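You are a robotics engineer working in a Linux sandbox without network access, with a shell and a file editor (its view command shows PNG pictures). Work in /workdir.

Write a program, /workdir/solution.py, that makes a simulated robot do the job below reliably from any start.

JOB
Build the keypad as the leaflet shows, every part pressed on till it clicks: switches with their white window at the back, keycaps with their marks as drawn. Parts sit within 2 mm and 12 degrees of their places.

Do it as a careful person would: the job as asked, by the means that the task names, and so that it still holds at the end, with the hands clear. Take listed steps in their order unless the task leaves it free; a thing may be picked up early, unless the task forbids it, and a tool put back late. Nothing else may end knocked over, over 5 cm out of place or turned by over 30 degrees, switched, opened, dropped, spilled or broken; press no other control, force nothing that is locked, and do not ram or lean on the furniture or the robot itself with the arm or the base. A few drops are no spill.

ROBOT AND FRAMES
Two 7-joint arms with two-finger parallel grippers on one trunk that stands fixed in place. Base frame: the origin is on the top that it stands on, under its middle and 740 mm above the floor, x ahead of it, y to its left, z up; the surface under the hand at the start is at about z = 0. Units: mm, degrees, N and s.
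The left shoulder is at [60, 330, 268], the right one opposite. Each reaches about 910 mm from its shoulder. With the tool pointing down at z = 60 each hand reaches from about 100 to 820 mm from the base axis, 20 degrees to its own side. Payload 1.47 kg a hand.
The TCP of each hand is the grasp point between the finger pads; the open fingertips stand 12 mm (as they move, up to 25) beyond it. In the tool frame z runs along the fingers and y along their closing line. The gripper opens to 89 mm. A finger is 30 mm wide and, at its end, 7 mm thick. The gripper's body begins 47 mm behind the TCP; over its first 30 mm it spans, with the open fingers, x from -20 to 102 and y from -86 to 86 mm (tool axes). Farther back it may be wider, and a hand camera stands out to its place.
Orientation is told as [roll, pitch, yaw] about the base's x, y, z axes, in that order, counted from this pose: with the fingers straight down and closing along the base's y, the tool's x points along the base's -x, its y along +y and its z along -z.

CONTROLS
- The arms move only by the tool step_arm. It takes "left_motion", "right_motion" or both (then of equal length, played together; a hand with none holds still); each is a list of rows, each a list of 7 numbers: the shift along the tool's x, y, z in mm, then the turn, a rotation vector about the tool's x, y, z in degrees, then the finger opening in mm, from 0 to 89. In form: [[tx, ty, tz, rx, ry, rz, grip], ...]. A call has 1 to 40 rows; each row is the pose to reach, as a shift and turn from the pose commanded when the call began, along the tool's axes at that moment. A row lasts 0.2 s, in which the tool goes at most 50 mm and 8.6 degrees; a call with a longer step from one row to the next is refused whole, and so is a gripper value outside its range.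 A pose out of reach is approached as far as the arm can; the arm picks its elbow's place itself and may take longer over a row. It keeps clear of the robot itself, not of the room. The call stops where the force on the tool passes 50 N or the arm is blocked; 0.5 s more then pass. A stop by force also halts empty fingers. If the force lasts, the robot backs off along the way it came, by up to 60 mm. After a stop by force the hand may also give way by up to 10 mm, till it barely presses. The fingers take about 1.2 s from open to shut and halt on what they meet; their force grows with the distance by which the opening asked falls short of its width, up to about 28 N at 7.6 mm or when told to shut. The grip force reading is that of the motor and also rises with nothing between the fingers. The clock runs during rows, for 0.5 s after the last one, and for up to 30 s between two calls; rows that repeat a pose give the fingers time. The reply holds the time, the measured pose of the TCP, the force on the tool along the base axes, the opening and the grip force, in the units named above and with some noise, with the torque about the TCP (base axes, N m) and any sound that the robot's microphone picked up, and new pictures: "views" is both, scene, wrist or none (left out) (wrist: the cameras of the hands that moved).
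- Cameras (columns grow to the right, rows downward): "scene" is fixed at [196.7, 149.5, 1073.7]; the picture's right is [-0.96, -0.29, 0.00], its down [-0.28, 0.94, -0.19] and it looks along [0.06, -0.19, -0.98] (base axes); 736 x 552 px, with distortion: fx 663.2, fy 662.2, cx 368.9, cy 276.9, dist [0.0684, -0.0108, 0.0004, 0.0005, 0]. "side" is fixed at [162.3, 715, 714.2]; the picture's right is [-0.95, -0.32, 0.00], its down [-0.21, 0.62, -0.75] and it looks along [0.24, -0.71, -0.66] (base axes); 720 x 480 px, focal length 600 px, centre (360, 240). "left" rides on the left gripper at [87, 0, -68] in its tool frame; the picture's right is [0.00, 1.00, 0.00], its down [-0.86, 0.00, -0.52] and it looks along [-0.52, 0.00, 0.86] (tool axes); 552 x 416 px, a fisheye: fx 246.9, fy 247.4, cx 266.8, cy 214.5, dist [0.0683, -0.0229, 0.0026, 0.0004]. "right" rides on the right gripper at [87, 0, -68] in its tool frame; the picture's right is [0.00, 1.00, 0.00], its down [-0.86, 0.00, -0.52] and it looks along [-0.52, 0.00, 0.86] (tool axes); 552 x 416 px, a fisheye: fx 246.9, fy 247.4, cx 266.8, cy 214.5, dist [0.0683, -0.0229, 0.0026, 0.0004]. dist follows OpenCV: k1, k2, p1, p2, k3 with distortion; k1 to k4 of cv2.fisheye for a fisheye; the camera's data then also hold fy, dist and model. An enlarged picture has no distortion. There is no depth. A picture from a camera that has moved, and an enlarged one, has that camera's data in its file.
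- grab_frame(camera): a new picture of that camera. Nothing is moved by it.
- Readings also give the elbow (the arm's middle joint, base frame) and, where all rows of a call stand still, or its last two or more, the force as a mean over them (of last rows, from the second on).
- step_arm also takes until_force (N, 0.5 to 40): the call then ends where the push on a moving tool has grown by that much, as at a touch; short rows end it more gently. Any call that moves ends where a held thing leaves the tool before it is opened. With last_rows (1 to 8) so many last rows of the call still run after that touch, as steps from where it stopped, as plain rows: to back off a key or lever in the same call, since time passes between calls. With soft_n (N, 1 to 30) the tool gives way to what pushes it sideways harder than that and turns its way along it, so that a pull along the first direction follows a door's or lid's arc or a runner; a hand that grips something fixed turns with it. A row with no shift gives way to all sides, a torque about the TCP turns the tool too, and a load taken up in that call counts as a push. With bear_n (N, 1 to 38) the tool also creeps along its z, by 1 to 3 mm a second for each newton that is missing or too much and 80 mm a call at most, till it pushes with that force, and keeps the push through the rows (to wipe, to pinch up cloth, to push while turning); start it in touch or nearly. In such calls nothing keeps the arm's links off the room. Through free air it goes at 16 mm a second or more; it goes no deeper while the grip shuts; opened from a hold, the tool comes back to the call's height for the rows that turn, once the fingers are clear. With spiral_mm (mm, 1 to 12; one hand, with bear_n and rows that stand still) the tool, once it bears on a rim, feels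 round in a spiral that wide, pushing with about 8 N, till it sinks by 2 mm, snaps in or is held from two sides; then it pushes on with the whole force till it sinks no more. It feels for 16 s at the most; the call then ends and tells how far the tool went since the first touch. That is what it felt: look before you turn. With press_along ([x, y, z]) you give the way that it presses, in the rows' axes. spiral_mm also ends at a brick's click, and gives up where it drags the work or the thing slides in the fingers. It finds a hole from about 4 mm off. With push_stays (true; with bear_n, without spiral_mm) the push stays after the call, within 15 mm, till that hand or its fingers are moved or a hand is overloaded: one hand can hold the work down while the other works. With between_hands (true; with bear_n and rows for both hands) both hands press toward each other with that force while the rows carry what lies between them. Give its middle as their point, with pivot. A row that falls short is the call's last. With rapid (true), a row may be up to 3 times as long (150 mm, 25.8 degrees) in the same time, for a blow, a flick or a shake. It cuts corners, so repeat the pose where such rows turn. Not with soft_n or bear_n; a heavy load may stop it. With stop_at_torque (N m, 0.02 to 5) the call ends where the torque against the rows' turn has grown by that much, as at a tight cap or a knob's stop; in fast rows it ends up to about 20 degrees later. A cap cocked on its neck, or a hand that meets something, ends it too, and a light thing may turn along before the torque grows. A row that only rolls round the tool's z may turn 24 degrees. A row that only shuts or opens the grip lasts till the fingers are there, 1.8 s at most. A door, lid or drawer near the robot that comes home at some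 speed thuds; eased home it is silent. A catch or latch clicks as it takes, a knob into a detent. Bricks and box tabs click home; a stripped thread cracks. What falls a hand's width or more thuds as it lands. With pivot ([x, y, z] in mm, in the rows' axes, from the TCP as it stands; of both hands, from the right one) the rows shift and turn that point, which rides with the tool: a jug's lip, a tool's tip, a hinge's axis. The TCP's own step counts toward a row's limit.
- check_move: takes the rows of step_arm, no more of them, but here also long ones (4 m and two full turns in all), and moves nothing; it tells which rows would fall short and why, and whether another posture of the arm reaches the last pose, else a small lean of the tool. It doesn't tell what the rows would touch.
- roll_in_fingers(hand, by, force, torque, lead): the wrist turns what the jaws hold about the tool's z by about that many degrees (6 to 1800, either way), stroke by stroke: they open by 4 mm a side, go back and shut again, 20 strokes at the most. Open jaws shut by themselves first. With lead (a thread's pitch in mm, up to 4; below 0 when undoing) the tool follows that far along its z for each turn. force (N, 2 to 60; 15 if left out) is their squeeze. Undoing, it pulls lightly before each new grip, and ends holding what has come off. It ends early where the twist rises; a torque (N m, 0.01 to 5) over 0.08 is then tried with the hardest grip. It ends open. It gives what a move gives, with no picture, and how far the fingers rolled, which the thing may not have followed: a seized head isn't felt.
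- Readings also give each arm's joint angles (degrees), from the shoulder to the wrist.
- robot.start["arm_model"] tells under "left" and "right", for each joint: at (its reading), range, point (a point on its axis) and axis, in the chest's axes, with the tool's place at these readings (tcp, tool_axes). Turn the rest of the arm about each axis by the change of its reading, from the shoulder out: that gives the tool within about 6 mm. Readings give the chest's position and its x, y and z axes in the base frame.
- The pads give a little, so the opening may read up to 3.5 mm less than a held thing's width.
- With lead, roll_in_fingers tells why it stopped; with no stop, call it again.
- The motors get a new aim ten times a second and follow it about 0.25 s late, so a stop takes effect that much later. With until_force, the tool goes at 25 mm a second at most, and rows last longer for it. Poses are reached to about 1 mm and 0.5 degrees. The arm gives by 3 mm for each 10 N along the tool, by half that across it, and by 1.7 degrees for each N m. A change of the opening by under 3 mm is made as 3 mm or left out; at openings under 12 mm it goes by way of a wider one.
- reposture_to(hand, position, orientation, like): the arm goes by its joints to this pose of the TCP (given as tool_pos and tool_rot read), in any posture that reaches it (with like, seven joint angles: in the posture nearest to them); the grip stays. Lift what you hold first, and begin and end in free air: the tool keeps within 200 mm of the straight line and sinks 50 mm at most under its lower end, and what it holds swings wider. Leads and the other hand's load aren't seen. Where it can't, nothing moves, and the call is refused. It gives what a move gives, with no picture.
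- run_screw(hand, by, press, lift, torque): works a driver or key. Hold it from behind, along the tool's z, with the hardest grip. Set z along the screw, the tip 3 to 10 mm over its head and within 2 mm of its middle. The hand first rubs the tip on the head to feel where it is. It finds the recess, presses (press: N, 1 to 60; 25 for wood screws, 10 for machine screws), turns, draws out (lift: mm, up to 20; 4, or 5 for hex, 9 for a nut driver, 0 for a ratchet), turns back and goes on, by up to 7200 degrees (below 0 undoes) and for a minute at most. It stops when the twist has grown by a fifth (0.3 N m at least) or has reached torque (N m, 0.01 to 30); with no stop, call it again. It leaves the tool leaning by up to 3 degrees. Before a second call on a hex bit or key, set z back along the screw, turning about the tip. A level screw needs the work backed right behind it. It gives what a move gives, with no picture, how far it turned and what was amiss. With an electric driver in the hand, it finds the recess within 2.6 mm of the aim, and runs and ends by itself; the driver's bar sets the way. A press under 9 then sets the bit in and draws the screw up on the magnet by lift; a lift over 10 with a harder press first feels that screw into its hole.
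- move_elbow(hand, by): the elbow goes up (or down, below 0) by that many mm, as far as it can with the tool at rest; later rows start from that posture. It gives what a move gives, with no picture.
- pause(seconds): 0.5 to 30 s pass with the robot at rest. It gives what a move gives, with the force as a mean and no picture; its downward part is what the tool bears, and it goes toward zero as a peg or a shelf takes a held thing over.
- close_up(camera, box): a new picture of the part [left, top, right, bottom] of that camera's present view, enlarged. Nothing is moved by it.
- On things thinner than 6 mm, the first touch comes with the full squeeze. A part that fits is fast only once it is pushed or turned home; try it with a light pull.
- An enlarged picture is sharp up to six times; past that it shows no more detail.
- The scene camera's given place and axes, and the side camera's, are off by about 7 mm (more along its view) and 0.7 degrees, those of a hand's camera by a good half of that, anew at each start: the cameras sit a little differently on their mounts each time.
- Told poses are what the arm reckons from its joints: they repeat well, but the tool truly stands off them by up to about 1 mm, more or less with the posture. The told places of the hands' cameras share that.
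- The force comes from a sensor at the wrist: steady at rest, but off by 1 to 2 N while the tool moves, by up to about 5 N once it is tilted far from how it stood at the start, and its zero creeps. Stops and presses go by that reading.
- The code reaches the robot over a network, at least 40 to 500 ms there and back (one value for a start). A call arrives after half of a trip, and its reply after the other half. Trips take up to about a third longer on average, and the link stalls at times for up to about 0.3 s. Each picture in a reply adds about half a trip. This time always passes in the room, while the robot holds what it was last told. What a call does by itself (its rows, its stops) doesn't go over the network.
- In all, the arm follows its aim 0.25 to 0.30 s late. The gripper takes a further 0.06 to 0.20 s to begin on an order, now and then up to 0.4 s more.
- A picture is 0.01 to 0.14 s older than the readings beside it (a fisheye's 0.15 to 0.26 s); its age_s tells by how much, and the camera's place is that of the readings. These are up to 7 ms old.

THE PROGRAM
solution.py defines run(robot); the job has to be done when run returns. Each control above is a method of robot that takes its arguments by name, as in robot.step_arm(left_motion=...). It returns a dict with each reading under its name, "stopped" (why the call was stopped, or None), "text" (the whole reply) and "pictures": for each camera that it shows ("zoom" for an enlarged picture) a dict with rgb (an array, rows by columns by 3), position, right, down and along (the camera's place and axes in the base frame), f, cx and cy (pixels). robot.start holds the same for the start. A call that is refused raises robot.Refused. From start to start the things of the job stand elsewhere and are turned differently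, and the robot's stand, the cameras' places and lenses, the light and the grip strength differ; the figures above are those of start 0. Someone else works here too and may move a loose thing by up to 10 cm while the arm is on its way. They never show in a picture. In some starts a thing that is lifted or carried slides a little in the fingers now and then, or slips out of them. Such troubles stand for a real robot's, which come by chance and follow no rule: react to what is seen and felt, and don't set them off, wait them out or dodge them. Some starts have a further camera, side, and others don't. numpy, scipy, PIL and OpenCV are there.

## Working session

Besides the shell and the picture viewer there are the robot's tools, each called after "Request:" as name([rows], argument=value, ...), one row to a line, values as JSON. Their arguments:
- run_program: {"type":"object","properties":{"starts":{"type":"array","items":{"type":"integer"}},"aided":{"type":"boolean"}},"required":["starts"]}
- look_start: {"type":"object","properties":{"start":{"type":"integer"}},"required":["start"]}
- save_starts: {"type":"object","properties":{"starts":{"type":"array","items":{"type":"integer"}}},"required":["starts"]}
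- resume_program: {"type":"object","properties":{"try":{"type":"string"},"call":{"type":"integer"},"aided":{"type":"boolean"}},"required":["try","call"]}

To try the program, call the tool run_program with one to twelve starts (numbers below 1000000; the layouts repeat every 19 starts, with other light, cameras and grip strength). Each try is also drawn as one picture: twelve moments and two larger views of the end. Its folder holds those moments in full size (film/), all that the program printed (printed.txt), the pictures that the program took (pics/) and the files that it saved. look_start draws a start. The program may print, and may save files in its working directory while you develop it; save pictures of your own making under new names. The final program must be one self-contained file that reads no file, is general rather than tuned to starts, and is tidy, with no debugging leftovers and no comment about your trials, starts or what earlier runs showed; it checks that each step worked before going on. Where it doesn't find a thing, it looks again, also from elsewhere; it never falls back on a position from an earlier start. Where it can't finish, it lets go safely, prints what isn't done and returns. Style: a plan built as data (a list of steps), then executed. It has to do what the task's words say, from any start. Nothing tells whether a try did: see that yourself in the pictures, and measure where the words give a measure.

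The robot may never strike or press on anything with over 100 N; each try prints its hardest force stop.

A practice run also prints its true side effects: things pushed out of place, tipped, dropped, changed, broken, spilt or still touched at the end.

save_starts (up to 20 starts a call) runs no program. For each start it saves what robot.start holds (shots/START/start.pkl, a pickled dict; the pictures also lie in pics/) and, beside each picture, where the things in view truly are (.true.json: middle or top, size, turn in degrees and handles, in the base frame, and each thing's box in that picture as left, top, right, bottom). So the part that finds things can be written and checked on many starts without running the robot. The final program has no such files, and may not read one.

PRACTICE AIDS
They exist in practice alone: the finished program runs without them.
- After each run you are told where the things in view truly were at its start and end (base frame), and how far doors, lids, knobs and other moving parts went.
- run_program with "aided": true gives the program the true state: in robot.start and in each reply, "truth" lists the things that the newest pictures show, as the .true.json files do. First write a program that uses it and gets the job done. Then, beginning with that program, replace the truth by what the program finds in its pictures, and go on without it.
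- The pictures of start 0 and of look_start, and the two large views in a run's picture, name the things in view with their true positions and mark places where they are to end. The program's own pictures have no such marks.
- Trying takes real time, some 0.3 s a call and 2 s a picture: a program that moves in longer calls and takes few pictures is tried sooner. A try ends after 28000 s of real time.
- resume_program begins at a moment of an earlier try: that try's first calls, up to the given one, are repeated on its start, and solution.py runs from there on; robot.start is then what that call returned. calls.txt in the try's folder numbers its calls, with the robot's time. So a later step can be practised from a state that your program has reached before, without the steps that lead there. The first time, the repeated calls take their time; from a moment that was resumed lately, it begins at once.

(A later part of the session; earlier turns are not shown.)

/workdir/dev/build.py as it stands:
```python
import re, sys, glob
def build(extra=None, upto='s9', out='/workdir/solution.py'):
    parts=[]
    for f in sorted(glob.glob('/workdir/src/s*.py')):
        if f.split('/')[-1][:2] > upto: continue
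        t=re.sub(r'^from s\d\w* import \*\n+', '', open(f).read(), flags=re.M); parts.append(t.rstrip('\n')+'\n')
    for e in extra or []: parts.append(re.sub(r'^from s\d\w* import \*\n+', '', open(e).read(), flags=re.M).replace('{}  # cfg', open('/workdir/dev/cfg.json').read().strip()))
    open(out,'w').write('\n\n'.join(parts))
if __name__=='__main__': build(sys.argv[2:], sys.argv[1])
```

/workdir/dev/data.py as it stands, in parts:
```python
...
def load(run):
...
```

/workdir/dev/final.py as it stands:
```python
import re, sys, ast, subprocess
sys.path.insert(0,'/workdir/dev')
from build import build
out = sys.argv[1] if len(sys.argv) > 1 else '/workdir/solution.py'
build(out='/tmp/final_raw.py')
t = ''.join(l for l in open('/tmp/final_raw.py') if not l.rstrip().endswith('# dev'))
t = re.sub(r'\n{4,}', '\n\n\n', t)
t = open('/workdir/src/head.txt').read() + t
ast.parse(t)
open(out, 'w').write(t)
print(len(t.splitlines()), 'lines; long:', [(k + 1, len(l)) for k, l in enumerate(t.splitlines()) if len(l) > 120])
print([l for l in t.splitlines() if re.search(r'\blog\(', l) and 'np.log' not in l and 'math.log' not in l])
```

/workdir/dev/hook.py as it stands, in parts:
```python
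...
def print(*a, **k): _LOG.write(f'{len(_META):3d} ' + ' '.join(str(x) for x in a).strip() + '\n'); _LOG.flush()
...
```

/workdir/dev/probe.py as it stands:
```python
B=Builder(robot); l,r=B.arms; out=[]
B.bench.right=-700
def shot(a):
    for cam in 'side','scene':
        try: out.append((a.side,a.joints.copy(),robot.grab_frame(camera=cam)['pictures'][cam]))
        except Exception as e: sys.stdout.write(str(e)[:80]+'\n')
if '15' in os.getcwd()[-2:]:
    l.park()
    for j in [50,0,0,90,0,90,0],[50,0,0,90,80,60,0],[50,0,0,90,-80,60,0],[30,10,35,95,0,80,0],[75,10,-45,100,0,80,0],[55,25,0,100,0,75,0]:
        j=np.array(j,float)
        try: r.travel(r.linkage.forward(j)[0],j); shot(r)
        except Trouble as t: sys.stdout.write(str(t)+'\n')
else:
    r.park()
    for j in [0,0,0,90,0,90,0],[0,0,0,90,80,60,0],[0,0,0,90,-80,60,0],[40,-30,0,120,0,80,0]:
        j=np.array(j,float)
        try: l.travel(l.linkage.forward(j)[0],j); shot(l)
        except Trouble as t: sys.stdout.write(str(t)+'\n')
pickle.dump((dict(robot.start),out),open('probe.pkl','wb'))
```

```bash
cd /workdir; for r in 12 13 14 15 16 18; do echo == $r; grep -hE "Trouble|nudge|Error|left out" runs/041_start$r/log.txt | sed -e 's/  */ /g' | cut -c1-120; done; python - <<'E'
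import pickle,numpy as np
S=pickle.load(open('/workdir/runs/041_start16/states.pkl','rb'))[1]; last=None
for k,s in enumerate(S):
    c=s['bench']['case']
    if c is not None and (last is None or np.linalg.norm(c[:2,3]-last)>2): print(k,s['at'],s['pic'],s['call'],c[:2,3].round(1))
    if c is not None: last=c[:2,3]
E
```

```text
== 12
 86 Trouble: TEST let go of the switch in fetch at [292. 210. 115.].
117 Trouble: TEST let go of the switch in fetch at [291. 333. 114.].
161 Trouble: the right arm finds no clear way to [221. -33. 71.].
200 Trouble: the controller isn't as it was.
269 Trouble: TEST let go of the green cap in fetch at [ 295. -138. 115.].
== 13
 70 Trouble: TEST let go of the switch in fetch at [440. 216. 115.].
129 Trouble: TEST let go of the switch in fetch at [382. 135. 115.].
195 Trouble: the blue cap slipped out of the right hand.
211 Trouble: TEST let go of the blue cap in hand_over at [378. -9. 182.].
== 14
 78 Trouble: TEST let go of the switch in fetch at [274. 50. 115.].
117 Trouble: TEST let go of the switch in fetch at [256. 211. 115.].
145 Trouble: TEST let go of the switch in hand_over at [369. -24. 166.].
163 Trouble: the fingers met something at the switch.
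210 Trouble: TEST let go of the controller in hand_over at [358. 29. 175.].
244 Trouble: TEST let go of the red cap in fetch at [ 396. -173. 115.].
269 Trouble: TEST let go of the white cap in fetch at [286. -46. 115.].
318 Trouble: TEST let go of the green cap in fetch at [ 297. -172. 114.].
== 15
 96 Trouble: TEST let go of the switch in fetch at [364. 75. 115.].
174 Trouble: TEST let go of the white cap in fetch at [ 217. -191. 115.].
194 Trouble: the white cap slipped out of the right hand.
227 Trouble: the right arm finds no clear way to [ 202. -378. 111.].
== 16
 94 Trouble: TEST let go of the switch in fetch at [390. 94. 115.].
125 Trouble: TEST let go of the switch in fetch at [359. 0. 203.].
148 Trouble: the switch slipped out of the left hand.
167 Trouble: the switch slipped out of the left hand.
183 Trouble: the switch slipped out of the left hand.
207 Trouble: the case isn't where it was.
225 Trouble: the switch isn't home.
250 Trouble: TEST let go of the switch in hand_over at [390. -9. 185.].
279 Trouble: the case isn't where it was.
289 Trouble: TEST let go of the display in fetch at [394. 320. 478.].
347 Trouble: the case isn't where it was.
386 Trouble: the blue cap slipped out of the left hand.
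409 Trouble: the fingers met something at the yellow cap.
433 Trouble: the grey cap slipped out of the left hand.
== 18
 70 Trouble: TEST let go of the switch in fetch at [384. 196. 115.].
101 Trouble: TEST let go of the switch in fetch at [377. 258. 114.].
140 Trouble: TEST let go of the switch in fetch at [401. -4. 115.].
168 Trouble: TEST let go of the switch in hand_over at [353. -27. 167.].
196 Trouble: TEST let go of the switch in hand_over at [360. 1. 206.].
263 Trouble: the yellow cap slipped out of the right hand.
279 Trouble: TEST let go of the yellow cap in hand_over at [355. 20. 168.].
1 pick_one 68 223 [372.9 -62.9]
19 pick_one 180 761 [363.2 -79.9]
22 take_stock 207 873 [355.8 -90.5]
23 take_stock 225 952 [357.8 -91.1]
24 pick_one 247 1086 [362.3 -90.9]
31 take_stock 289 1288 [361.2 -91.6]
37 pick_one 333 1521 [363.3 -91.6]
39 take_stock 347 1626 [367.2 -92.8]
40 pick_one 375 1776 [370.  -93.3]
```

```bash
cd /workdir; echo '{}' > dev/cfg.json; python dev/final.py; wc -l solution.py; W=190 dev/lg 041_start16 'pick|peck|press|case|REPLY|arrived|Trouble' 125 375 | head -120
```

```text
2295 lines; long: []
[]
2295 solution.py
125 arrived [-0.32 -0.08 0.25 -0.14 0.05 -0.21] [-0.2 -0.1 0.4]
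125 REPLY left 807 ['heard: thud']
125 Trouble: TEST let go of the switch in fetch at [359. 0. 203.].
138 STATE 13 pick_one call 582 t [864.0]
138 pick right switch [185.75 243.16 8.72] 128.99 15.82 13.6 [7.06 0. -9.91] [0.71 0. 0.71]
140 arrived [0.2 -0.41 -0.21 0.18 -0.18 -0.03] [0.2 0. 0.5]
144 arrived [0.01 0.56 0.09 0.02 -0.03 -0.03] [0.1 0.3 0.]
146 case 1 [0.63 -0.25 -0.38 0.04 0.1 -0.12] 29.52 0.8
148 case 2 [0.02 0.05 -0.19 0.1 0.05 0.03] 29.32 0.79
148 peck [0. 0.] [-0.29 0.92] [0.32 -0.16 -0. -0.07 -0.02 0.17] 3.37 [0.36 -0.15 -0.21] 0
148 press 0.0 0.0 [0. 0. 0.]
148 press 0.1 2.17 [-0.31 0.59 0.]
148 press 0.1 4.42 [-0.91 1.48 0.]
148 press 0.2 6.33 [-1.57 2.41 0.01]
148 press 0.2 7.36 [-1.07 1.88 0.]
148 press 0.2 9.09 [-2.28 1.98 0.01]
148 press 0.3 10.96 [-2.85 2.78 0.01]
148 press 1.3 10.61 [-2.31 1.76 0.01]
148 pressed True 1.3 [-2.27 1.76 10.62]
148 Trouble: the switch slipped out of the left hand.
164 STATE 16 pick_one call 706 t [1036.5]
164 pick left switch [380.13 -114.48 30.96] 0.11 4.39 14.38 [4.5 0. 1.53] [0. 0. -1.]
166 arrived [-0.12 0.08 -0.09 0.04 0.2 0.16] [0.1 -0.4 0.7]
167 REPLY left 1063 ['stopped (left hand): the held thing left the tool; the commanded pose is now the measured one']
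167 Trouble: the switch slipped out of the left hand.
180 STATE 19 pick_one call 761 t [1117.1]
180 pick left switch [367.48 -131.53 30.54] 0.23 5.39 14.21 [6. 0. 2.53] [0. 0. -1.]
182 arrived [0.08 0.14 0.1 -0.24 -0.09 0.24] [-0.1 -0.2 1.]
183 REPLY left 1149 ['stopped (left hand): the held thing left the tool; the commanded pose is now the measured one']
183 Trouble: the switch slipped out of the left hand.
205 press 0.0 0.0 [0. 0. 0.]
205 press 0.9 0.14 [-0.15 -0.2 0.]
205 press 1.4 1.25 [0.15 -0.43 0.01]
205 press 1.5 2.0 [-0.18 0.59 -0.01]
205 press 1.7 4.04 [0.24 0.57 -0.01]
205 press 2.0 7.03 [-0.84 -1.42 0.02]
205 press 2.0 7.18 [0.07 -1.5 0.02]
205 press 2.21 9.46 [-1.28 -1.32 0.02]
205 press 2.2 11.5 [-1.04 -2.81 0.04]
205 press 2.3 13.2 [-0.9 -2.51 0.04]
205 press 2.2 15.55 [-1.72 -3.02 0.04]
205 press 2.2 17.14 [-1.5 -2.48 0.04]
205 press 2.3 19.24 [-2.1 -2.55 0.04]
205 press 2.3 21.12 [-2.41 -2.58 0.04]
205 press 2.41 23.34 [-3.66 -1.84 0.03]
205 press 2.61 25.03 [-2.88 -2.58 0.04]
205 press 2.71 26.5 [-2.55 -1.94 0.03]
205 press 2.71 28.91 [-3.36 -2.52 0.04]
205 press 2.71 30.46 [-3.03 -1.93 0.03]
205 press 2.81 32.68 [-3.77 -2.45 0.04]
205 pressed False 2.81 [-3.77 -1.97 32.71]
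207 case 1 [-0.16 -2.21 0.42 -0.03 0.01 1.35] 34.71 0.47
207 Trouble: the case isn't where it was.
223 press 0.0 0.0 [0. 0. 0.]
223 press 0.9 -0.34 [0.08 0.05 -0.]
223 press 1.3 1.15 [0.6 0. 0.]
223 press 1.5 2.33 [0.44 -0.27 0.]
223 press 1.8 4.21 [-0.01 -1.06 0.01]
223 press 1.9 6.68 [-0.55 -1.68 0.01]
223 press 2.0 8.61 [-0.05 -2.47 0.01]
223 press 2.1 10.9 [-1.75 -1.74 0.01]
223 press 2.2 10.15 [0.42 -1.6 0.01]
223 press 2.3 13.93 [-1.35 -0.79 0.]
223 press 2.3 14.14 [-0.24 -1.65 0.01]
223 press 2.4 16.49 [-1.14 -2.35 0.01]
223 press 2.4 18.95 [-2. -3.02 0.01]
223 press 2.4 20.48 [-1.72 -2.4 0.01]
223 press 2.4 22.92 [-2.56 -2.91 0.01]
223 press 2.5 24.41 [-2.3 -2.26 0.01]
223 press 2.4 26.87 [-3.12 -2.81 0.01]
223 press 2.5 28.31 [-2.84 -2.18 0.01]
223 press 2.6 29.85 [-2.69 -1.56 0.01]
223 press 2.6 32.19 [-3.52 -2.04 0.01]
223 pressed False 2.6 [-3.57 -1.85 32.2]
225 case 1 [0.92 -0.3 -0.48 -0.13 0.04 0.44] 32.29 0.56
225 Trouble: the switch isn't home.
241 press 0.0 0.0 [0. 0. 0.]
241 press 0.8 -0.14 [0.49 -0.16 0.]
241 press 1.7 0.57 [0.53 0.18 -0.]
241 press 2.1 2.6 [0.38 -0.32 0.01]
241 press 1.9 4.86 [0.21 -1.15 0.02]
241 press 2.11 6.43 [0.24 -0.59 0.01]
241 press 2.4 8.78 [0.14 -2.16 0.04]
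241 press 2.61 9.14 [-1.1 -1.02 0.02]
241 press 2.7 10.67 [-0.22 -1.7 0.03]
241 press 2.7 13.12 [-0.93 -2.49 0.05]
241 press 2.9 14.71 [-1.83 -0.61 0.01]
241 press 2.99 17.02 [-1.51 -2.46 0.04]
241 press 2.99 18.74 [-1.45 -2.05 0.04]
241 press 3.09 21.09 [-2.21 -2.67 0.05]
241 press 3.19 22.65 [-2. -2.03 0.04]
241 press 3.0 25.06 [-2.81 -2.6 0.05]
241 press 3.1 26.56 [-2.41 -1.98 0.04]
241 press 3.1 28.96 [-3.29 -2.49 0.04]
241 press 3.1 30.5 [-2.97 -1.86 0.03]
241 press 3.2 32.96 [-3.75 -2.39 0.04]
241 pressed False 3.2 [-3.76 -1.79 33.]
243 case 1 [2.1 -0.98 0.21 -0.19 0.06 0.68] 33.0 0.67
243 press 0.0 0.0 [0. 0. 0.]
243 press 0.8 0.86 [0.04 0.02 -0.]
243 press 1.01 2.29 [0.5 0.82 -0.02]
243 press 1.31 4.92 [0.01 -0.44 0.01]
243 press 1.5 6.89 [-0.65 -1.04 0.02]
243 press 1.5 7.35 [0.29 -1.34 0.03]
243 press 1.6 9.37 [-1.1 -0.52 0.01]
243 press 1.7 11.82 [-1.05 -2.6 0.05]
243 press 1.7 13.42 [-0.9 -2.16 0.04]
243 press 1.8 15.79 [-2.67 -1.29 0.02]
243 press 1.81 17.93 [-2.1 -2.87 0.06]
243 press 1.91 19.79 [-2.41 -2.81 0.06]
243 press 1.91 21.27 [-2.18 -2.26 0.04]
243 press 2.01 23.62 [-3.04 -2.84 0.06]
243 press 2.01 25.21 [-2.77 -2.28 0.04]
243 press 2.01 27.58 [-3.54 -2.76 0.05]
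243 press 2.11 29.02 [-3.09 -2.15 0.04]
243 press 2.11 28.85 [-2.75 -2.11 0.04]
243 press 2.12 30.25 [-2.4 -1.28 0.02]
243 press 2.21 32.47 [-1.99 -3.34 0.07]
243 pressed False 2.21 [-2.05 -2.64 32.53]
245 case 1 [0.85 -0.54 0.13 -0.1 0.09 0.58] 33.13 0.7
```

```bash
cd /workdir; W=230 dev/lg 041_start16 '.' 144 210 | grep -v ' press ' | head -120
```

```text
144 refit 0.83 0.81 [-1.42 0.39 2.13 0.73 -0.43 0.53]
144 arrived [0.01 0.56 0.09 0.02 -0.03 -0.03] [0.1 0.3 0.]
144 shut [-0.33 -0.41 -0.26 0.02 -0.03 -0.03] 13.9 14.3 [-0.67 -0.48 0.08]
145 held 13.9 [-0.58 -0.07 1.16] [-0.04 0.13 0.19] 0.8 [0.79, 0.77, 0.8]
145 STATE 14 insert call 628 t [929.1]
146 case 1 [0.63 -0.25 -0.38 0.04 0.1 -0.12] 29.52 0.8
147 held 13.9 [-0.35 -0.02 0.47] [0.13 0.18 0.05] 0.8 [0.8, 0.79, 0.66]
148 case 2 [0.02 0.05 -0.19 0.1 0.05 0.03] 29.32 0.79
148 peck [0. 0.] [-0.29 0.92] [0.32 -0.16 -0. -0.07 -0.02 0.17] 3.37 [0.36 -0.15 -0.21] 0
148 pressed True 1.3 [-2.27 1.76 10.62]
148 Trouble: the switch slipped out of the left hand.
148 STATE 15 take_stock call 655 t [963.5]
158 room -610.5 553.5 531.0 3 [((0.95), 471.0, 250.0), ((0.92), 480.0, 74.0), ((0.92), 501.0, -309.0), ((0.91), 336.0, -322.0), ((0.91), 192.0, -303.0), ((0.91), 470.0, -200.0), ((0.81), 342.0, -246.0), ((0.79), 340.0, -190.0), ((
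161 inspect 3 [391.5 -142.5 13.] grey cap 0.7 0.0 [382.9 -138.92 5.26] 63.26 -135.31
164 inspect 3 [381. -114. 34.69] switch 0.79 0.08 [380.13 -114.48 29.81] 0.11 44.6
164 ==== step switch (-32.0, -40.9, 0.0)
164 STATE 16 pick_one call 706 t [1036.5]
164 pick left switch [380.13 -114.48 30.96] 0.11 4.39 14.38 [4.5 0. 1.53] [0. 0. -1.]
166 refit 0.81 0.82 [-1.26 0.06 0.69 0.23 0.23 -0.43]
166 arrived [-0.12 0.08 -0.09 0.04 0.2 0.16] [0.1 -0.4 0.7]
166 shut [-0.12 0.08 -0.09 0.04 0.2 0.16] 13.9 14.38 [-0.24 -0.02 0.88]
167 held 13.9 [-0.1 -0.01 2.57] [0.04 0.21 -0.08] 0.51 [0.49, 0.45, 0.49]
167 STATE 17 insert call 719 t [1060.3]
167 REPLY left 1063 ['stopped (left hand): the held thing left the tool; the commanded pose is now the measured one']
167 Trouble: the switch slipped out of the left hand.
167 STATE 18 take_stock call 720 t [1062.7]
177 room -634.5 553.5 532.5 3 [((0.95), 471.0, 250.0), ((0.93), 192.0, -300.0), ((0.92), 502.0, -309.0), ((0.92), 472.0, 66.0), ((0.91), 336.0, -322.0), ((0.91), 470.0, -200.0), ((0.83), 340.0, -246.0), ((0.76), 340.0, -190.0), ((
180 inspect 3 [375. -129. 35.49] switch 0.83 0.11 [367.47 -131.54 29.39] 0.23 40.65
180 ==== step switch (-32.0, -40.9, 0.0)
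180 STATE 19 pick_one call 761 t [1117.1]
180 pick left switch [367.48 -131.53 30.54] 0.23 5.39 14.21 [6. 0. 2.53] [0. 0. -1.]
182 refit 0.8 0.83 [-1.33 1.06 -0.15 0.17 0.49 -0.31]
182 arrived [0.08 0.14 0.1 -0.24 -0.09 0.24] [-0.1 -0.2 1.]
182 shut [0.08 0.14 0.1 -0.24 -0.09 0.24] 13.9 14.21 [0.07 -0.59 1.01]
183 held 13.9 [-0.22 -0.2 1.28] [-0.01 -17.51 2.7] 0.61 [0.51, 0.51, 0.51]
183 STATE 20 insert call 774 t [1147.1]
183 REPLY left 1149 ['stopped (left hand): the held thing left the tool; the commanded pose is now the measured one']
183 Trouble: the switch slipped out of the left hand.
183 STATE 21 take_stock call 775 t [1149.1]
193 room -634.5 556.5 531.0 3 [((0.95), 468.0, 250.0), ((0.93), 192.0, -300.0), ((0.92), 501.0, -309.0), ((0.92), 336.0, -322.0), ((0.89), 470.0, -200.0), ((0.87), 471.0, 63.0), ((0.84), 484.0, 76.0), ((0.82), 342.0, -246.0), ((0.
196 inspect 3 [384. -156. 13.] grey cap 0.72 0.0 [369.89 -156.91 10.45] 55.04 129.82
199 inspect 3 [403.5 -141. 13.] grey cap 0.73 0.0 [394.05 -137.1 11.06] 45.15 129.05
202 inspect 3 [366. -169.5 13.] grey cap 0.79 0.0 [361.1 -165.86 11.48] 63.87 172.8
205 inspect 3 [360. -139.5 39.26] switch 0.79 0.08 [355.86 -143.85 36.] 2.32 37.26
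205 ==== step switch (-32.0, -40.9, 0.0)
205 pressed False 2.81 [-3.77 -1.97 32.71]
207 case 1 [-0.16 -2.21 0.42 -0.03 0.01 1.35] 34.71 0.47
207 Trouble: the case isn't where it was.
207 STATE 22 take_stock call 873 t [1292.1]
```

```bash
cd /workdir; wc -l src/*; cat src/s9_build.py
```

```text
     8 src/head.txt
    90 src/s1_geometry.py
   149 src/s2_shape.py
   118 src/s3_models.py
   176 src/s4_view.py
   313 src/s5_find.py
   506 src/s6_arm.py
   172 src/s7_bench.py
   277 src/s8_grips.py
   516 src/s9_build.py
  2325 total
from s8_grips import *

# ----------------------------------------------------------------------------------------------
# The plan
# ----------------------------------------------------------------------------------------------


@dataclass
class Step:
    kind: str
    place: tuple  # of the part's own origin, in the case's frame
    mouth: float  # how far above its place the part rests when it misses its hole
    inside: float  # the height above its place below which it has found its hole
    drag: float = 0.0  # the newtons that it takes to get it there


CAPS = ["red cap", "white cap", "blue cap", "yellow cap", "grey cap", "green cap"]
PLAN = [
    *[Step("switch", (*at, 0.0), 5.3, 3.7) for at in KEY_PLACES],
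    Step("display", (-32.0, 44.0, 11.0), 5.7, 2.7, drag=14),
    Step("controller", (40.0, 30.0, 10.6), 6.0, 3.2, drag=14),
    *[Step(cap, (*at, 7.0), 3.4, 2.7, drag=13) for cap, at in zip(CAPS, KEY_PLACES)],
    *[Step("knob", (*at, 2.5), 10.3, 8.9) for at in SHAFT_PLACES],
]

STATIONS = {"left": [(400, 400), (250, 380), (230, 200), (420, 200), (420, 10), (230, 10)],
            "right": [(250, -380), (420, -350), (420, -170), (230, -170)]}
TRUSTED = 0.55  # the merit from which a fit counts as a sighting
SURE = 0.025  # the sureness from which a part's marks count as read
ATTEMPTS = 8  # at each step
FEEL = [(0.0, 0.0)] + [tuple(p) for r, n in ((0.55, 6), (1.1, 10), (1.7, 14)) for p in circle(r, 0, n=n)[:, :2]]


def log(*words):  # dev
    print("   ", *[np.round(w, 2) if isinstance(w, (float, np.floating, np.ndarray)) else w for w in words], flush=True)  # dev


def in_hole(step, seat, T):
    """Whether a part at T has found its hole, the right way round, though it may not be home."""
    miss = twist_between(seat, T)
    turned = tilt_of(inv(seat) @ T) if step.kind == "knob" else min(apart(seat, T @ S)[1] for S in twins(step.kind))
    return np.linalg.norm(miss[:2]) < 1.7 and -3 < miss[2] < step.inside + 0.7 and turned < 10


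class Builder:
    """Carries out the plan with both arms."""

    def __init__(self, robot):
        self.bench = Bench()
        self.arms = left, right = [Arm(robot, side, self.bench) for side in STATIONS]
        left.other, right.other = right, left
        self.stand = stand_shape([arm.linkage.shoulder for arm in self.arms])
        self.todo, self.surveys = list(PLAN), 0

    # ---- Looking --------------------------------------------------------------------------------

    def overview(self, arm):
        """Pictures of an arm's half of the bench, from other places each time."""
        views = []
        for station in STATIONS[arm.side]:
            point = np.r_[station, MAT_TOP] + turn(Z, 137 * self.surveys) @ X * (30 if self.surveys else 0)
            eyes = [point + (dx, dy * np.sign(point[1]), 340) for dx, dy in ((0, 0), (60, 0), (0, -60), (60, -110))]
            place = arm.vantage(point, eyes, arm.tool, tilts=(28,), radius=0)
            views += arm.look_from([place], point, 200, [(self.stand, pose())])
        return views

    def calibrate(self, arm):
        """Finds where an arm's camera sits, from pictures of the case and of the fingers."""
        for turned in 0, 45, 20:
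            point, views = self.bench.case[:3, 3], []
            for yaw, tilt in (0, 0), (90, 25), (180, 0), (270, 20):
                way = 230 * turn(Y, tilt - 26) @ Z
                found = (arm.vantage(point, [point + turn(Z, a) @ way], arm.tool, [a], (tilt,), 5)
                         for a in yaw + turned + np.array([0, 30, -30]))
                views += arm.look_from([next(filter(None, found), None)], point, 100)
            case, misfit = calibrate(arm.lens, arm.look(apply(arm.tool, Z * 10), 66), views, self.bench.case)
            log("calibrated", arm.side, len(views), misfit, case[:3, 3], yaw_of(case), tilt_of(case))  # dev
            if misfit < 0.8:
                self.bench.case = flat_pose(*case[:2, 3], PLATE_TOP, yaw_of(case))
                arm.lens.mat_colour = mat_colour(views, case)
                return
            self.bench.find_case([views])
        raise Trouble(f"the {arm.side} camera can't be calibrated")

    def views_round(self, point, radius, start=0.0, distance=205.0):
        """Pictures of a place from several sides, by the arm that gets round it best, and if need be by both."""
        plans, views = [(arm, arm.vantages_round(point, start, distance)) for arm in self.arms], []
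        for arm, places in sorted(plans, key=lambda plan: 0.3 * plan[0].parked - len(plan[1])
                                  + 0.002 * abs(plan[0].linkage.shoulder[1] - point[1])):
            if len(views) < 2:
                views += arm.look_from(places, point, radius, self.bench.assembly())
        return views

    def inspect(self, point):
        """Looks at a place closely and notes what lies there; true if that is a part."""
        for start in 0, 22:
            views = self.views_round(point, 38, start)
            good, kind, T, sureness = recognise(views, point) if len(views) > 1 else (0.0, None, None, 0.0)
            log("inspect", len(views), point, kind, good, sureness, *([] if T is None else [T[:3, 3], tilt_of(T), yaw_of(T)]))  # dev
            if good > TRUSTED:
                part = Part(kind, T, good, sureness)
                if self.bench.is_new(part):
                    self.bench.loose.append(part)
                return True
            if kind is None:
                break
        return False

    def comb(self, middle):
        """Seeks the missing parts round a point by their shapes, where their colours may not stand out."""
        views, found = self.views_round(middle, 110, 10 * self.surveys, 240), []
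        for offset in np.mgrid[-81:82:18, -81:82:18, 0:1].reshape(3, -1).T:
            point = (middle + offset) * (1, 1, 0) + Z * (self.bench.level_at(middle + offset) + 7)
            stages = [Stage(view, point) for view in views]
            for kind in likely_kinds(stages, self.missing()) if len(views) > 1 else []:
                (score, T), = rough_poses(stages, point, kind, 1)
                part = Part(kind, fit_pose(views, SHAPES[kind], T, FINE))
                if self.bench.is_new(part):
                    found.append((merit(views, kind, part.pose), part))
        found.sort(key=lambda fit: -fit[0])
        log("comb", middle, [(round(good, 2), part.kind, part.centre.round()) for good, part in found[:4]])  # dev
        tried = []
        for good, part in found:
            fresh = len(tried) < 3 and all(np.linalg.norm(part.centre - point) > 12 for point in tried)
            if fresh and good > TRUSTED - 0.17 and part.kind in self.missing() and self.bench.is_new(part):
                tried.append(part.centre)
                self.inspect(part.centre)

    def missing(self):
        """The kinds of which fewer parts are known than the plan still needs."""
        known = [part.kind for part in self.bench.loose + [arm.held for arm in self.arms if arm.held]]
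        needed = [step.kind for step in self.todo]
        return {kind for kind in needed if known.count(kind) < needed.count(kind)}

    def take_stock(self):
        """Finds the case, what stands round it and every loose part."""
        bench = self.bench
        halves = [self.overview(arm) for arm in sorted(self.arms, key=lambda arm: arm.parked)]
        views, self.surveys = sum(halves, []), self.surveys + 1
        if not bench.find_case(halves):
            raise Trouble("the case isn't seen")
        for arm in sorted(self.arms, key=lambda arm: arm.parked):
            if arm.lens.mat_colour is None:
                self.calibrate(arm)
        bench.find_fixtures(views)
        if MAT not in bench.fixtures:
            raise Trouble("the mat isn't seen")
        strays = bench.strays(views, bench.measure_room(views))
        log("room", bench.right, bench.left, bench.far, len(bench.fixtures), [(round(s, 2), *p[:2].round().tolist()) for s, p in strays[:24]])  # dev

        def near(part, point, reach):
            return np.linalg.norm((part.centre - point)[:2]) < reach * part.shape.radius

        bench.loose = [part for part in bench.loose if any(s > 0.06 and near(part, p, 0.75) for s, p in strays)]
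        bench.lumps, searching = [], bool(self.missing())
        for point in sorted((point for strength, point in strays[:30] if strength > 0.35), key=lambda point: -point[1]):
            if not any(near(part, point, 1.0) for part in bench.loose) and not (searching and self.inspect(point)):
                bench.lumps.append(point)
        for point in (point for strength, point in strays[:30] if 0.03 < strength <= 0.35):
            if self.missing() and not any(near(part, point, 1.0) for part in bench.loose):
                self.inspect(point)
        under_falls = [bench.case[:3, 3], *bench.falls[:-3:-1]] if bench.falls else []
        for k, point in enumerate(under_falls + [T[:3, 3] for T in bench.fixtures.values()]):
            lacking = self.todo[0].kind in self.missing() - {part.kind for part in bench.loose}
            if lacking or (self.missing() and k < len(under_falls)):
                self.comb(point * (1, 1, 0) + Z * bench.level_at(point))

    def measure_case(self, views):
        """Puts the case where these views show it."""
        bench = self.bench
        for view in views:
            view.blockers += bench.on_case()
        starts = [bench.case @ pose(p=(x, y, 0)) for x, y in itertools.product((0, -2.5, 2.5), repeat=2)]
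        T, support = best_fit(views, CASE, starts, WIDE[4:] + (0.2, 0.2), (9, 9, 2, 0.1, 0.1, 3))
        log("case", len(views), twist_between(bench.case, T), T[2, 3], support)  # dev
        if support < 0.5:
            raise Trouble("the case isn't where it was")
        bench.case = T

    def measure_held(self, arm):
        """Finds how the part sits between the fingers; false if the picture doesn't bear that out."""
        part = arm.held
        before = arm.tool @ part.pose
        views = [arm.look(apply(before, part.shape.centre), part.shape.radius + 12)]
        spread, fits = np.r_[0.4 + 0.6 * before[2, :3] ** 2, 1, 1, 1], []
        for way, angle in itertools.product((0, -1.2, 1.2, 2.5, 4, 6), (0, -2.5, 2.5, -6, 6, -13, 13)):
            T = shifted(before, -Z * way) @ pose(turn(part.pose[1, :3], angle))
            T = fit_pose(views, part.shape, T, FINE, T, spread * (1, 1, 1, *[3 if abs(angle) > 3 else 1] * 3))
            moved, turned = apart(T, before)
            fits.append((merit(views, part.kind, T) - 0.012 * min(moved, 3) - 0.01 * min(turned, 5), T))
        good, T = max(fits, key=lambda fit: fit[0])
        log("held", arm.gap, (inv(arm.tool) @ T - part.pose)[:3, 3], turn_of((inv(arm.tool) @ T @ inv(part.pose))[:3, :3]), good, [round(float(f[0]), 2) for f in fits[:15:7]])  # dev
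        T, part.sureness = turned_to_marks(views, part, T)
        part.pose = inv(arm.tool) @ T
        return good > 0.4

    # ---- Handling -------------------------------------------------------------------------------

    def take(self, grasp, giver=None):
        """Looks at a part from two places close by, and shuts the fingers on it."""
        arm, part, hold = grasp.arm, grasp.part, grasp.hold
        blockers = [(hand_shape(giver.gap), giver.tool)] if giver else self.bench.screens()
        arm.set_fingers(grasp.width + 2 * PLAY)
        goal, views = part.pose @ hold, []
        asides = sorted([goal @ pose(p=(0, y, -75)) for y in (-50, 50)], key=lambda T: -T[2, 3])
        asides, beside = asides + [goal @ pose(p=-75 * Z)], giver.joints if giver else REST
        first = next((T for T in asides if arm.reaches(T, grasp.joints, beside)), goal @ pose(p=-45 * Z))
        arm.go(first, grasp.joints, alone=not giver)
        views.append(arm.look(part.centre, part.shape.radius + 14, blockers))
        arm.reach(goal @ pose(p=-38 * Z))
        views.append(arm.look(part.centre, part.shape.radius + 14, blockers))
        good, T = polished(views, part.kind, part.pose)
        distance, angle = apart(T, part.pose)
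        log("refit", good, merit(views[1:], part.kind, T), twist_between(part.pose, T))  # dev
        moved = distance > 6 or (angle > 12 and part.kind != "knob")
        if moved or min(good, merit(views[1:], part.kind, T)) < TRUSTED - 0.1:
            arm.dead_ends.append(goal)
            raise Trouble(f"the {part.kind} isn't as it was")
        if part.kind == "knob":
            T = T @ pose(turn(Z, -twist_between(part.pose, T)[5]))
        goal = T @ hold
        T, sureness = turned_to_marks(views, part, T)
        self.bench.failed_grips.append(goal)
        arm.reach(goal @ pose(p=-12 * Z), rest=0)
        arm.move(goal, step=3, until_force=5)
        log("arrived", twist_between(goal, arm.tool), arm.force)  # dev
        if apart(arm.tool, goal)[0] > 2.5:
            arm.move(goal @ pose(p=-30 * Z))
            raise Trouble(f"the fingers met something at the {part.kind}")
        arm.settle(goal)
        open_at = arm.tool
        arm.set_fingers(0.0)
        log("shut", twist_between(goal, open_at), arm.gap, grasp.width, arm.force)  # dev
        if not (grasp.width - 3 if grasp.firm else 4) < arm.gap < np.ptp(part.shape.corners @ hold[:3, 1]) + 1.5:
            arm.set_fingers(max(arm.gap, grasp.width) + 2 * PLAY)
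            arm.move(goal @ pose(p=-30 * Z))
            raise Trouble(f"the fingers didn't shut on the {part.kind} as they should")
        held = shifted(inv(open_at) @ T, -Y * (inv(open_at) @ goal)[1, 3])
        arm.held = Part(part.kind, held, good, sureness)
        self.bench.failed_grips.pop()

    def pick(self, grasp):
        self.bench.loose.remove(grasp.part)
        log("pick", grasp.arm.side, grasp.part.kind, grasp.part.centre, tilt_of(grasp.part.pose), grasp.cost, grasp.width, apply(grasp.hold, Z * 25.3), grasp.hold[:3, 2])  # dev
        self.take(grasp)
        grasp.arm.move(shifted(grasp.arm.aim, Z * 12), step=4, rest=0)
        grasp.arm.reach(above(grasp.arm.aim))

    def nudge(self, part, arm, T, joints, shift):
        """Pushes a part along with the shut fingers, from T, and looks where it has got to."""
        log("nudge", arm.side, part.kind, part.centre, T[:3, 3], shift)  # dev
        arm.set_fingers(0.0)
        arm.go(shifted(T, Z * 25), joints)
        self.bench.loose.remove(part)
        if arm.move(T, step=4, until_force=4):
            arm.move(shifted(T, shift), step=4, until_force=4)
        gone = (arm.tool - T)[:3, 3] * (1, 1, 0)
        log("nudged", (arm.tool - T)[:3, 3], arm.force)  # dev
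        arm.move(shifted(arm.aim, -2 * unit(shift)), rest=0)
        arm.reach(above(arm.aim))
        self.inspect(part.centre + gone)

    def let_go(self, arm):
        """Opens the fingers and draws them straight back."""
        arm.held = None
        arm.set_fingers(arm.gap + 2 * PLAY)
        arm.move(arm.aim @ pose(p=-10 * Z), step=5, rest=0)
        arm.move(arm.aim @ pose(p=-35 * Z))

    def set_down(self, arm, place, joints):
        """Lowers the part in hand to that pose until it touches, and leaves it there."""
        goal = place @ inv(arm.held.pose)
        arm.go(shifted(goal, Z * 20), joints)
        arm.move(shifted(goal, Z * 2.5), step=4, until_force=5)
        for _ in range(8):
            free = arm.force[2]
            arm.move(shifted(arm.aim, -Z * 0.7), rest=2)
            if arm.force[2] > free + 0.5:
                break
        centre = apply(arm.tool @ arm.held.pose, arm.held.shape.centre)
        log("set down", centre, arm.tool[2, 3] - goal[2, 3], arm.force)  # dev
        self.let_go(arm)
        return centre

    def hand_over(self, giver, T, joints, grasp):
        """The giver holds its part out at T; the other hand takes it."""
        log("handover", giver.side, T[:3, 2], grasp.width, apply(grasp.hold, Z * 25.3), grasp.hold[:3, 2])  # dev
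        giver.go(T, joints)
        self.measure_held(giver)
        grasp.part.pose, grasp.part.sureness = giver.tool @ giver.held.pose, giver.held.sureness
        self.take(grasp, giver)
        self.let_go(giver)
        giver.park()

    def put_back(self, arm):
        """Lays the part in hand on the mat, upright if it can be and else as the hand finds easiest."""
        part = arm.held
        places = standing_places(self.bench, part.kind, 3)
        lying = [pose(R @ part.pose[:3, :3], T[:3, 3]) for T in places for R in [T[:3, :3] @ DOWN]]
        for T in lying:
            lowest = np.vstack([apply(T, part.shape.corners), apply(T @ inv(part.pose), finger_points(arm.gap)) - Z])
            T[2, 3] += MAT_TOP - lowest[:, 2].min()
        found = plan_placing(arm, places) or plan_placing(arm, lying)
        if not found:
            raise Trouble(f"there is no place to lay the {part.kind} down")
        return self.set_down(arm, *found)

    def seats(self, step):
        """The poses in which the part may be fitted."""
        return [self.bench.case @ pose(p=step.place) @ S for S in twins(step.kind)]

    def pick_one(self, step):
        """Picks up what has fallen on the case, else a part for the step; if that is hemmed in, makes room."""
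        bench = self.bench
        parts = sorted((part for part in bench.loose if part.kind == step.kind), key=lambda part: -part.merit)
        parts = parts[:sum(other.kind == step.kind for other in self.todo)]
        fallen = [[part] for part in bench.loose if bench.level_at(part.centre) > PLATE_TOP - 3]
        for group in filter(None, fallen + [parts]):
            grasp = plan_pick(bench, self.arms, group, self.seats(step)[::2])
            if not grasp or grasp.cost > LAST_RESORT:
                grasp = next(filter(None, (plan_clearing(bench, self.arms, part) for part in group)), grasp)
            if grasp:
                self.pick(grasp)
                if not grasp.firm:
                    self.inspect(self.put_back(grasp.arm))
                return
            for part in group:
                push = plan_nudge(bench, self.arms, part)
                if push:
                    self.nudge(part, *push)
                    return
        bench.loose = [part for part in bench.loose if part not in parts]
        raise Trouble(f"no {step.kind} can be gripped" if parts else f"no {step.kind} is seen")

    def fetch(self, step):
        """Gets a part into a hand in such a way that it can be fitted: gives the arm, the seat and the posture."""
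        for _ in range(8):
            arm = next((arm for arm in self.arms if arm.held), None)
            if arm is None:
                self.pick_one(step)
                continue
            sound = self.measure_held(arm) and arm.held.kind == step.kind
            ready = sound and arm.held.sureness > SURE and -arm.held.pose[2, 2] > math.cos(math.radians(20))
            found = plan_placing(arm, self.seats(step)) if ready else None
            if found:
                return arm, *found
            upright = plan_placing(arm, standing_places(self.bench, step.kind, 3)) if sound else None
            meeting = plan_handover(self.bench, arm, self.seats(step)[::2]) if sound and not upright else None
            if meeting:
                self.hand_over(arm, *meeting)
            else:
                self.inspect(self.put_back(arm))
        raise Trouble(f"the {step.kind} can't be got into the right grip")

    # ---- Fitting --------------------------------------------------------------------------------

    def press(self, arm, down, most, depth):
        """Pushes along down, giving way sideways, until a click, so many newtons or so many mm. True for a click."""
        clicks, free, start = arm.clicks, arm.force, arm.tool[:3, 3]
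        for _ in range(30):
            force = arm.force - free
            push, sunk = -force @ down, (arm.tool[:3, 3] - start) @ down
            log("press", sunk, push, force + push * down)  # dev
            if arm.clicks > clicks or push > most or sunk > depth or not arm.move(
                    shifted(arm.aim, down + 0.12 * (force + push * down)), rest=2):
                break
        log("pressed", arm.clicks > clicks, (arm.tool[:3, 3] - start) @ down, arm.force - free)  # dev
        arm.move(pose(arm.aim[:3, :3], arm.tool[:3, 3]))
        return arm.clicks > clicks

    def insert(self, step, arm, seat, joints):
        """Brings the part in hand over its seat, feels for the hole and pushes it in. True for a click."""
        in_case, clicks = inv(self.bench.case) @ seat, arm.clicks

        def tool_at(offset, height):
            seat = self.bench.case @ in_case
            aside = arm.tool[:3, :2] @ offset
            return shifted(seat @ pose(p=Z * height) @ inv(arm.held.pose), aside)

        def height():
            return (inv(self.bench.case @ in_case) @ arm.tool @ arm.held.pose)[2, 3]

        def view_of_case(point, radius):
            return arm.look(point, radius, [(arm.held.shape, arm.tool @ arm.held.pose)])

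        def sink_to(T):
            if not any(arm.move(T, step=5, until_force=5) for _ in range(2)):
                raise Trouble(f"something is in the {step.kind}'s way")

        arm.go(above(tool_at(FEEL[0], 0), 10), joints)
        high = view_of_case(self.bench.case[:3, 3], 100)
        self.measure_case([high])
        arm.reach(tool_at(FEEL[0], 35), rest=0)
        for k, offset in enumerate(FEEL[::3] if step.drag else FEEL):
            if k % (1 if step.drag else 7) == 0:
                (arm.reach if k else sink_to)(tool_at(FEEL[0], step.mouth + 7))
                if not self.measure_held(arm) or apart(arm.tool, tool_at(FEEL[0], 0))[1] > 20:
                    raise Trouble(f"the {step.kind} has shifted in the fingers")
                self.measure_case([high] * (k == 0) + [view_of_case(seat[:3, 3], 60)])
            (arm.move if k else sink_to)(tool_at(offset, step.mouth + 1.2))
            arm.settle(tool_at(offset, step.mouth + 1.2), 0.2)
            free, lead, down = arm.force, arm.aim[:3, 3] - arm.tool[:3, 3], -self.bench.case[:3, 2]
            off = twist_between(tool_at(FEEL[0], step.mouth + 1.2), arm.tool)[:2]  # dev
            if step.drag:
                arm.bear(down, step.drag, 8, soft_n=1)
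                if arm.clicks == clicks and height() < step.mouth - 1.2:
                    arm.bear(down, step.drag + 3, 9)
            else:
                arm.move(shifted(tool_at(offset, step.mouth - 2.3), lead), step=0.8, rest=2)
            log("peck", np.array(offset), off, twist_between(tool_at(FEEL[0], height()), arm.tool), height(), (arm.force - free) @ arm.tool[:3, :3], arm.clicks - clicks)  # dev
            if arm.clicks > clicks or (not step.drag and height() < step.inside and arm.force[2] - free[2] < 3):
                break
            if step.drag and height() < step.inside and self.measure_held(arm) and height() < step.inside + 0.7:
                break
            arm.move(shifted(arm.aim, Z * 3.5), rest=0)
        else:
            raise Trouble(f"the {step.kind} doesn't go in")
        if not step.drag and arm.clicks == clicks:
            if height() > 3:
                arm.move(shifted(arm.aim, down * (height() - 2)), step=1, rest=2, until_force=5)
            self.press(arm, down, 17, height() + 2)
        log("height", height(), twist_between(tool_at(FEEL[0], height()), arm.tool)[:2], arm.clicks - clicks)  # dev
        self.let_go(arm)
        return arm.clicks > clicks

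    def proud(self, step, part):
        """How far a part stands above its place, at its higher end."""
        T = inv(self.bench.case) @ part.pose
        return T[2, 3] - step.place[2] + 0.5 * np.abs(T[2, :2]) @ part.shape.corners.max(0)[:2]

    def push_home(self, step, part, most):
        """Presses on a part in its seat with the shut fingers' tips. Gives the arm, and whether it clicked."""
        seat = self.bench.case @ pose(p=step.place)
        top = max(solid.corners[:, 2].max() for solid in part.shape.solids if np.abs(solid.corners[:, 0]).min() < 8)
        found = handiest(self.arms, seat @ pose(turn(Z, 90) @ DOWN, push_line(step.kind) + Z * (top + fingertip(0))))
        if not found:
            raise Trouble(f"no hand reaches the {step.kind}")
        (arm, goal, joints), proud = found, max(0.0, self.proud(step, part))
        arm.set_fingers(0.0)
        arm.go(goal @ pose(p=-Z * (proud + 10)), joints)
        arm.move(goal @ pose(p=-Z * (proud + 1.5)), step=3, rest=2)
        clicked = self.press(arm, goal[:3, 2], most, proud + 4.5)
        arm.reach(goal @ pose(p=-45 * Z))
        return arm, clicked

    def look_at_seat(self, step, arm, clicked):
        """The part as it sits in its seat, or None."""
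        seat, shape = self.bench.case @ pose(p=step.place), SHAPES[step.kind]
        arm.opening = 60.0
        arm.reach(arm.aim)
        views = [arm.look(apply(seat, shape.centre), shape.radius + 25, self.bench.assembly())]
        self.measure_case([arm.look(seat[:3, 3], 70, [(shape, seat)])])
        seat = self.bench.case @ pose(p=step.place)
        T, _ = best_fit(views, shape, [seat @ pose(p=Z * z) for z in (0, 2, 4)], FINE, (0.3, 0.3, 4, 3, 3, 3))
        T, _ = turned_to_marks(views, Part(step.kind, T, sureness=2 * SURE), T)
        good = merit(views, step.kind, T)
        log("seated", twist_between(seat, T), good)  # dev
        seen = good > TRUSTED + (-0.1 if clicked else 0.05)
        return Part(step.kind, T) if seen and in_hole(step, seat, T) else None

    def fit(self, step):
        """One attempt at a step."""
        seat = self.bench.case @ pose(p=step.place)
        started = (part for part in self.bench.loose if part.kind == step.kind and in_hole(step, seat, part.pose))
        part, clicked = next(started, None), False
        if part:
            self.bench.loose.remove(part)
        else:
            arm, *target = self.fetch(step)
            clicked = self.insert(step, arm, *target)
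            part = self.look_at_seat(step, arm, clicked)
        for _ in range(3):
            if part and (not clicked or self.proud(step, part) > 1.0):
                arm, heard = self.push_home(step, part, 15 if clicked else 32)
                clicked = clicked or heard
                part = self.look_at_seat(step, arm, clicked)
        if not part or self.proud(step, part) > 1.6:
            self.bench.falls.append(seat[:3, 3])
            raise Trouble(f"the {step.kind} isn't home")
        self.bench.fitted.append(Part(step.kind, pose(p=step.place)))

    def build(self):
        """Works through the plan; after any trouble it takes stock anew before it tries again."""
        failures, unsure = 0, True
        while self.todo and failures < ATTEMPTS:
            try:
                if unsure:
                    self.take_stock()
                log("==== step", self.todo[0].kind, self.todo[0].place)  # dev
                self.fit(self.todo[0])
                self.todo.pop(0)
                failures, unsure = 0, False
            except Exception as trouble:  # also a call that the robot refuses, or a picture that fits nothing
                print(f"Trouble: {trouble}.")
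                if not isinstance(trouble, Trouble): print("Error", traceback.format_exc())  # dev
                failures, unsure = failures + 1, True

    def finish(self):
        """Lays down what is still held, and takes the hands away."""
        for arm in sorted(self.arms, key=lambda arm: not arm.held):
            try:
                if arm.held:
                    self.put_back(arm)
                arm.park()
            except Exception as trouble:
                print(f"Trouble: {trouble}.")


def run(robot):
    builder = Builder(robot)
    builder.build()
    builder.finish()
    for step in builder.todo:
        print(f"Not done: the {step.kind} at {step.place[0]:.0f}, {step.place[1]:.0f} mm from the case's middle.")
    if not builder.todo:
        print("The keypad is built.")
```

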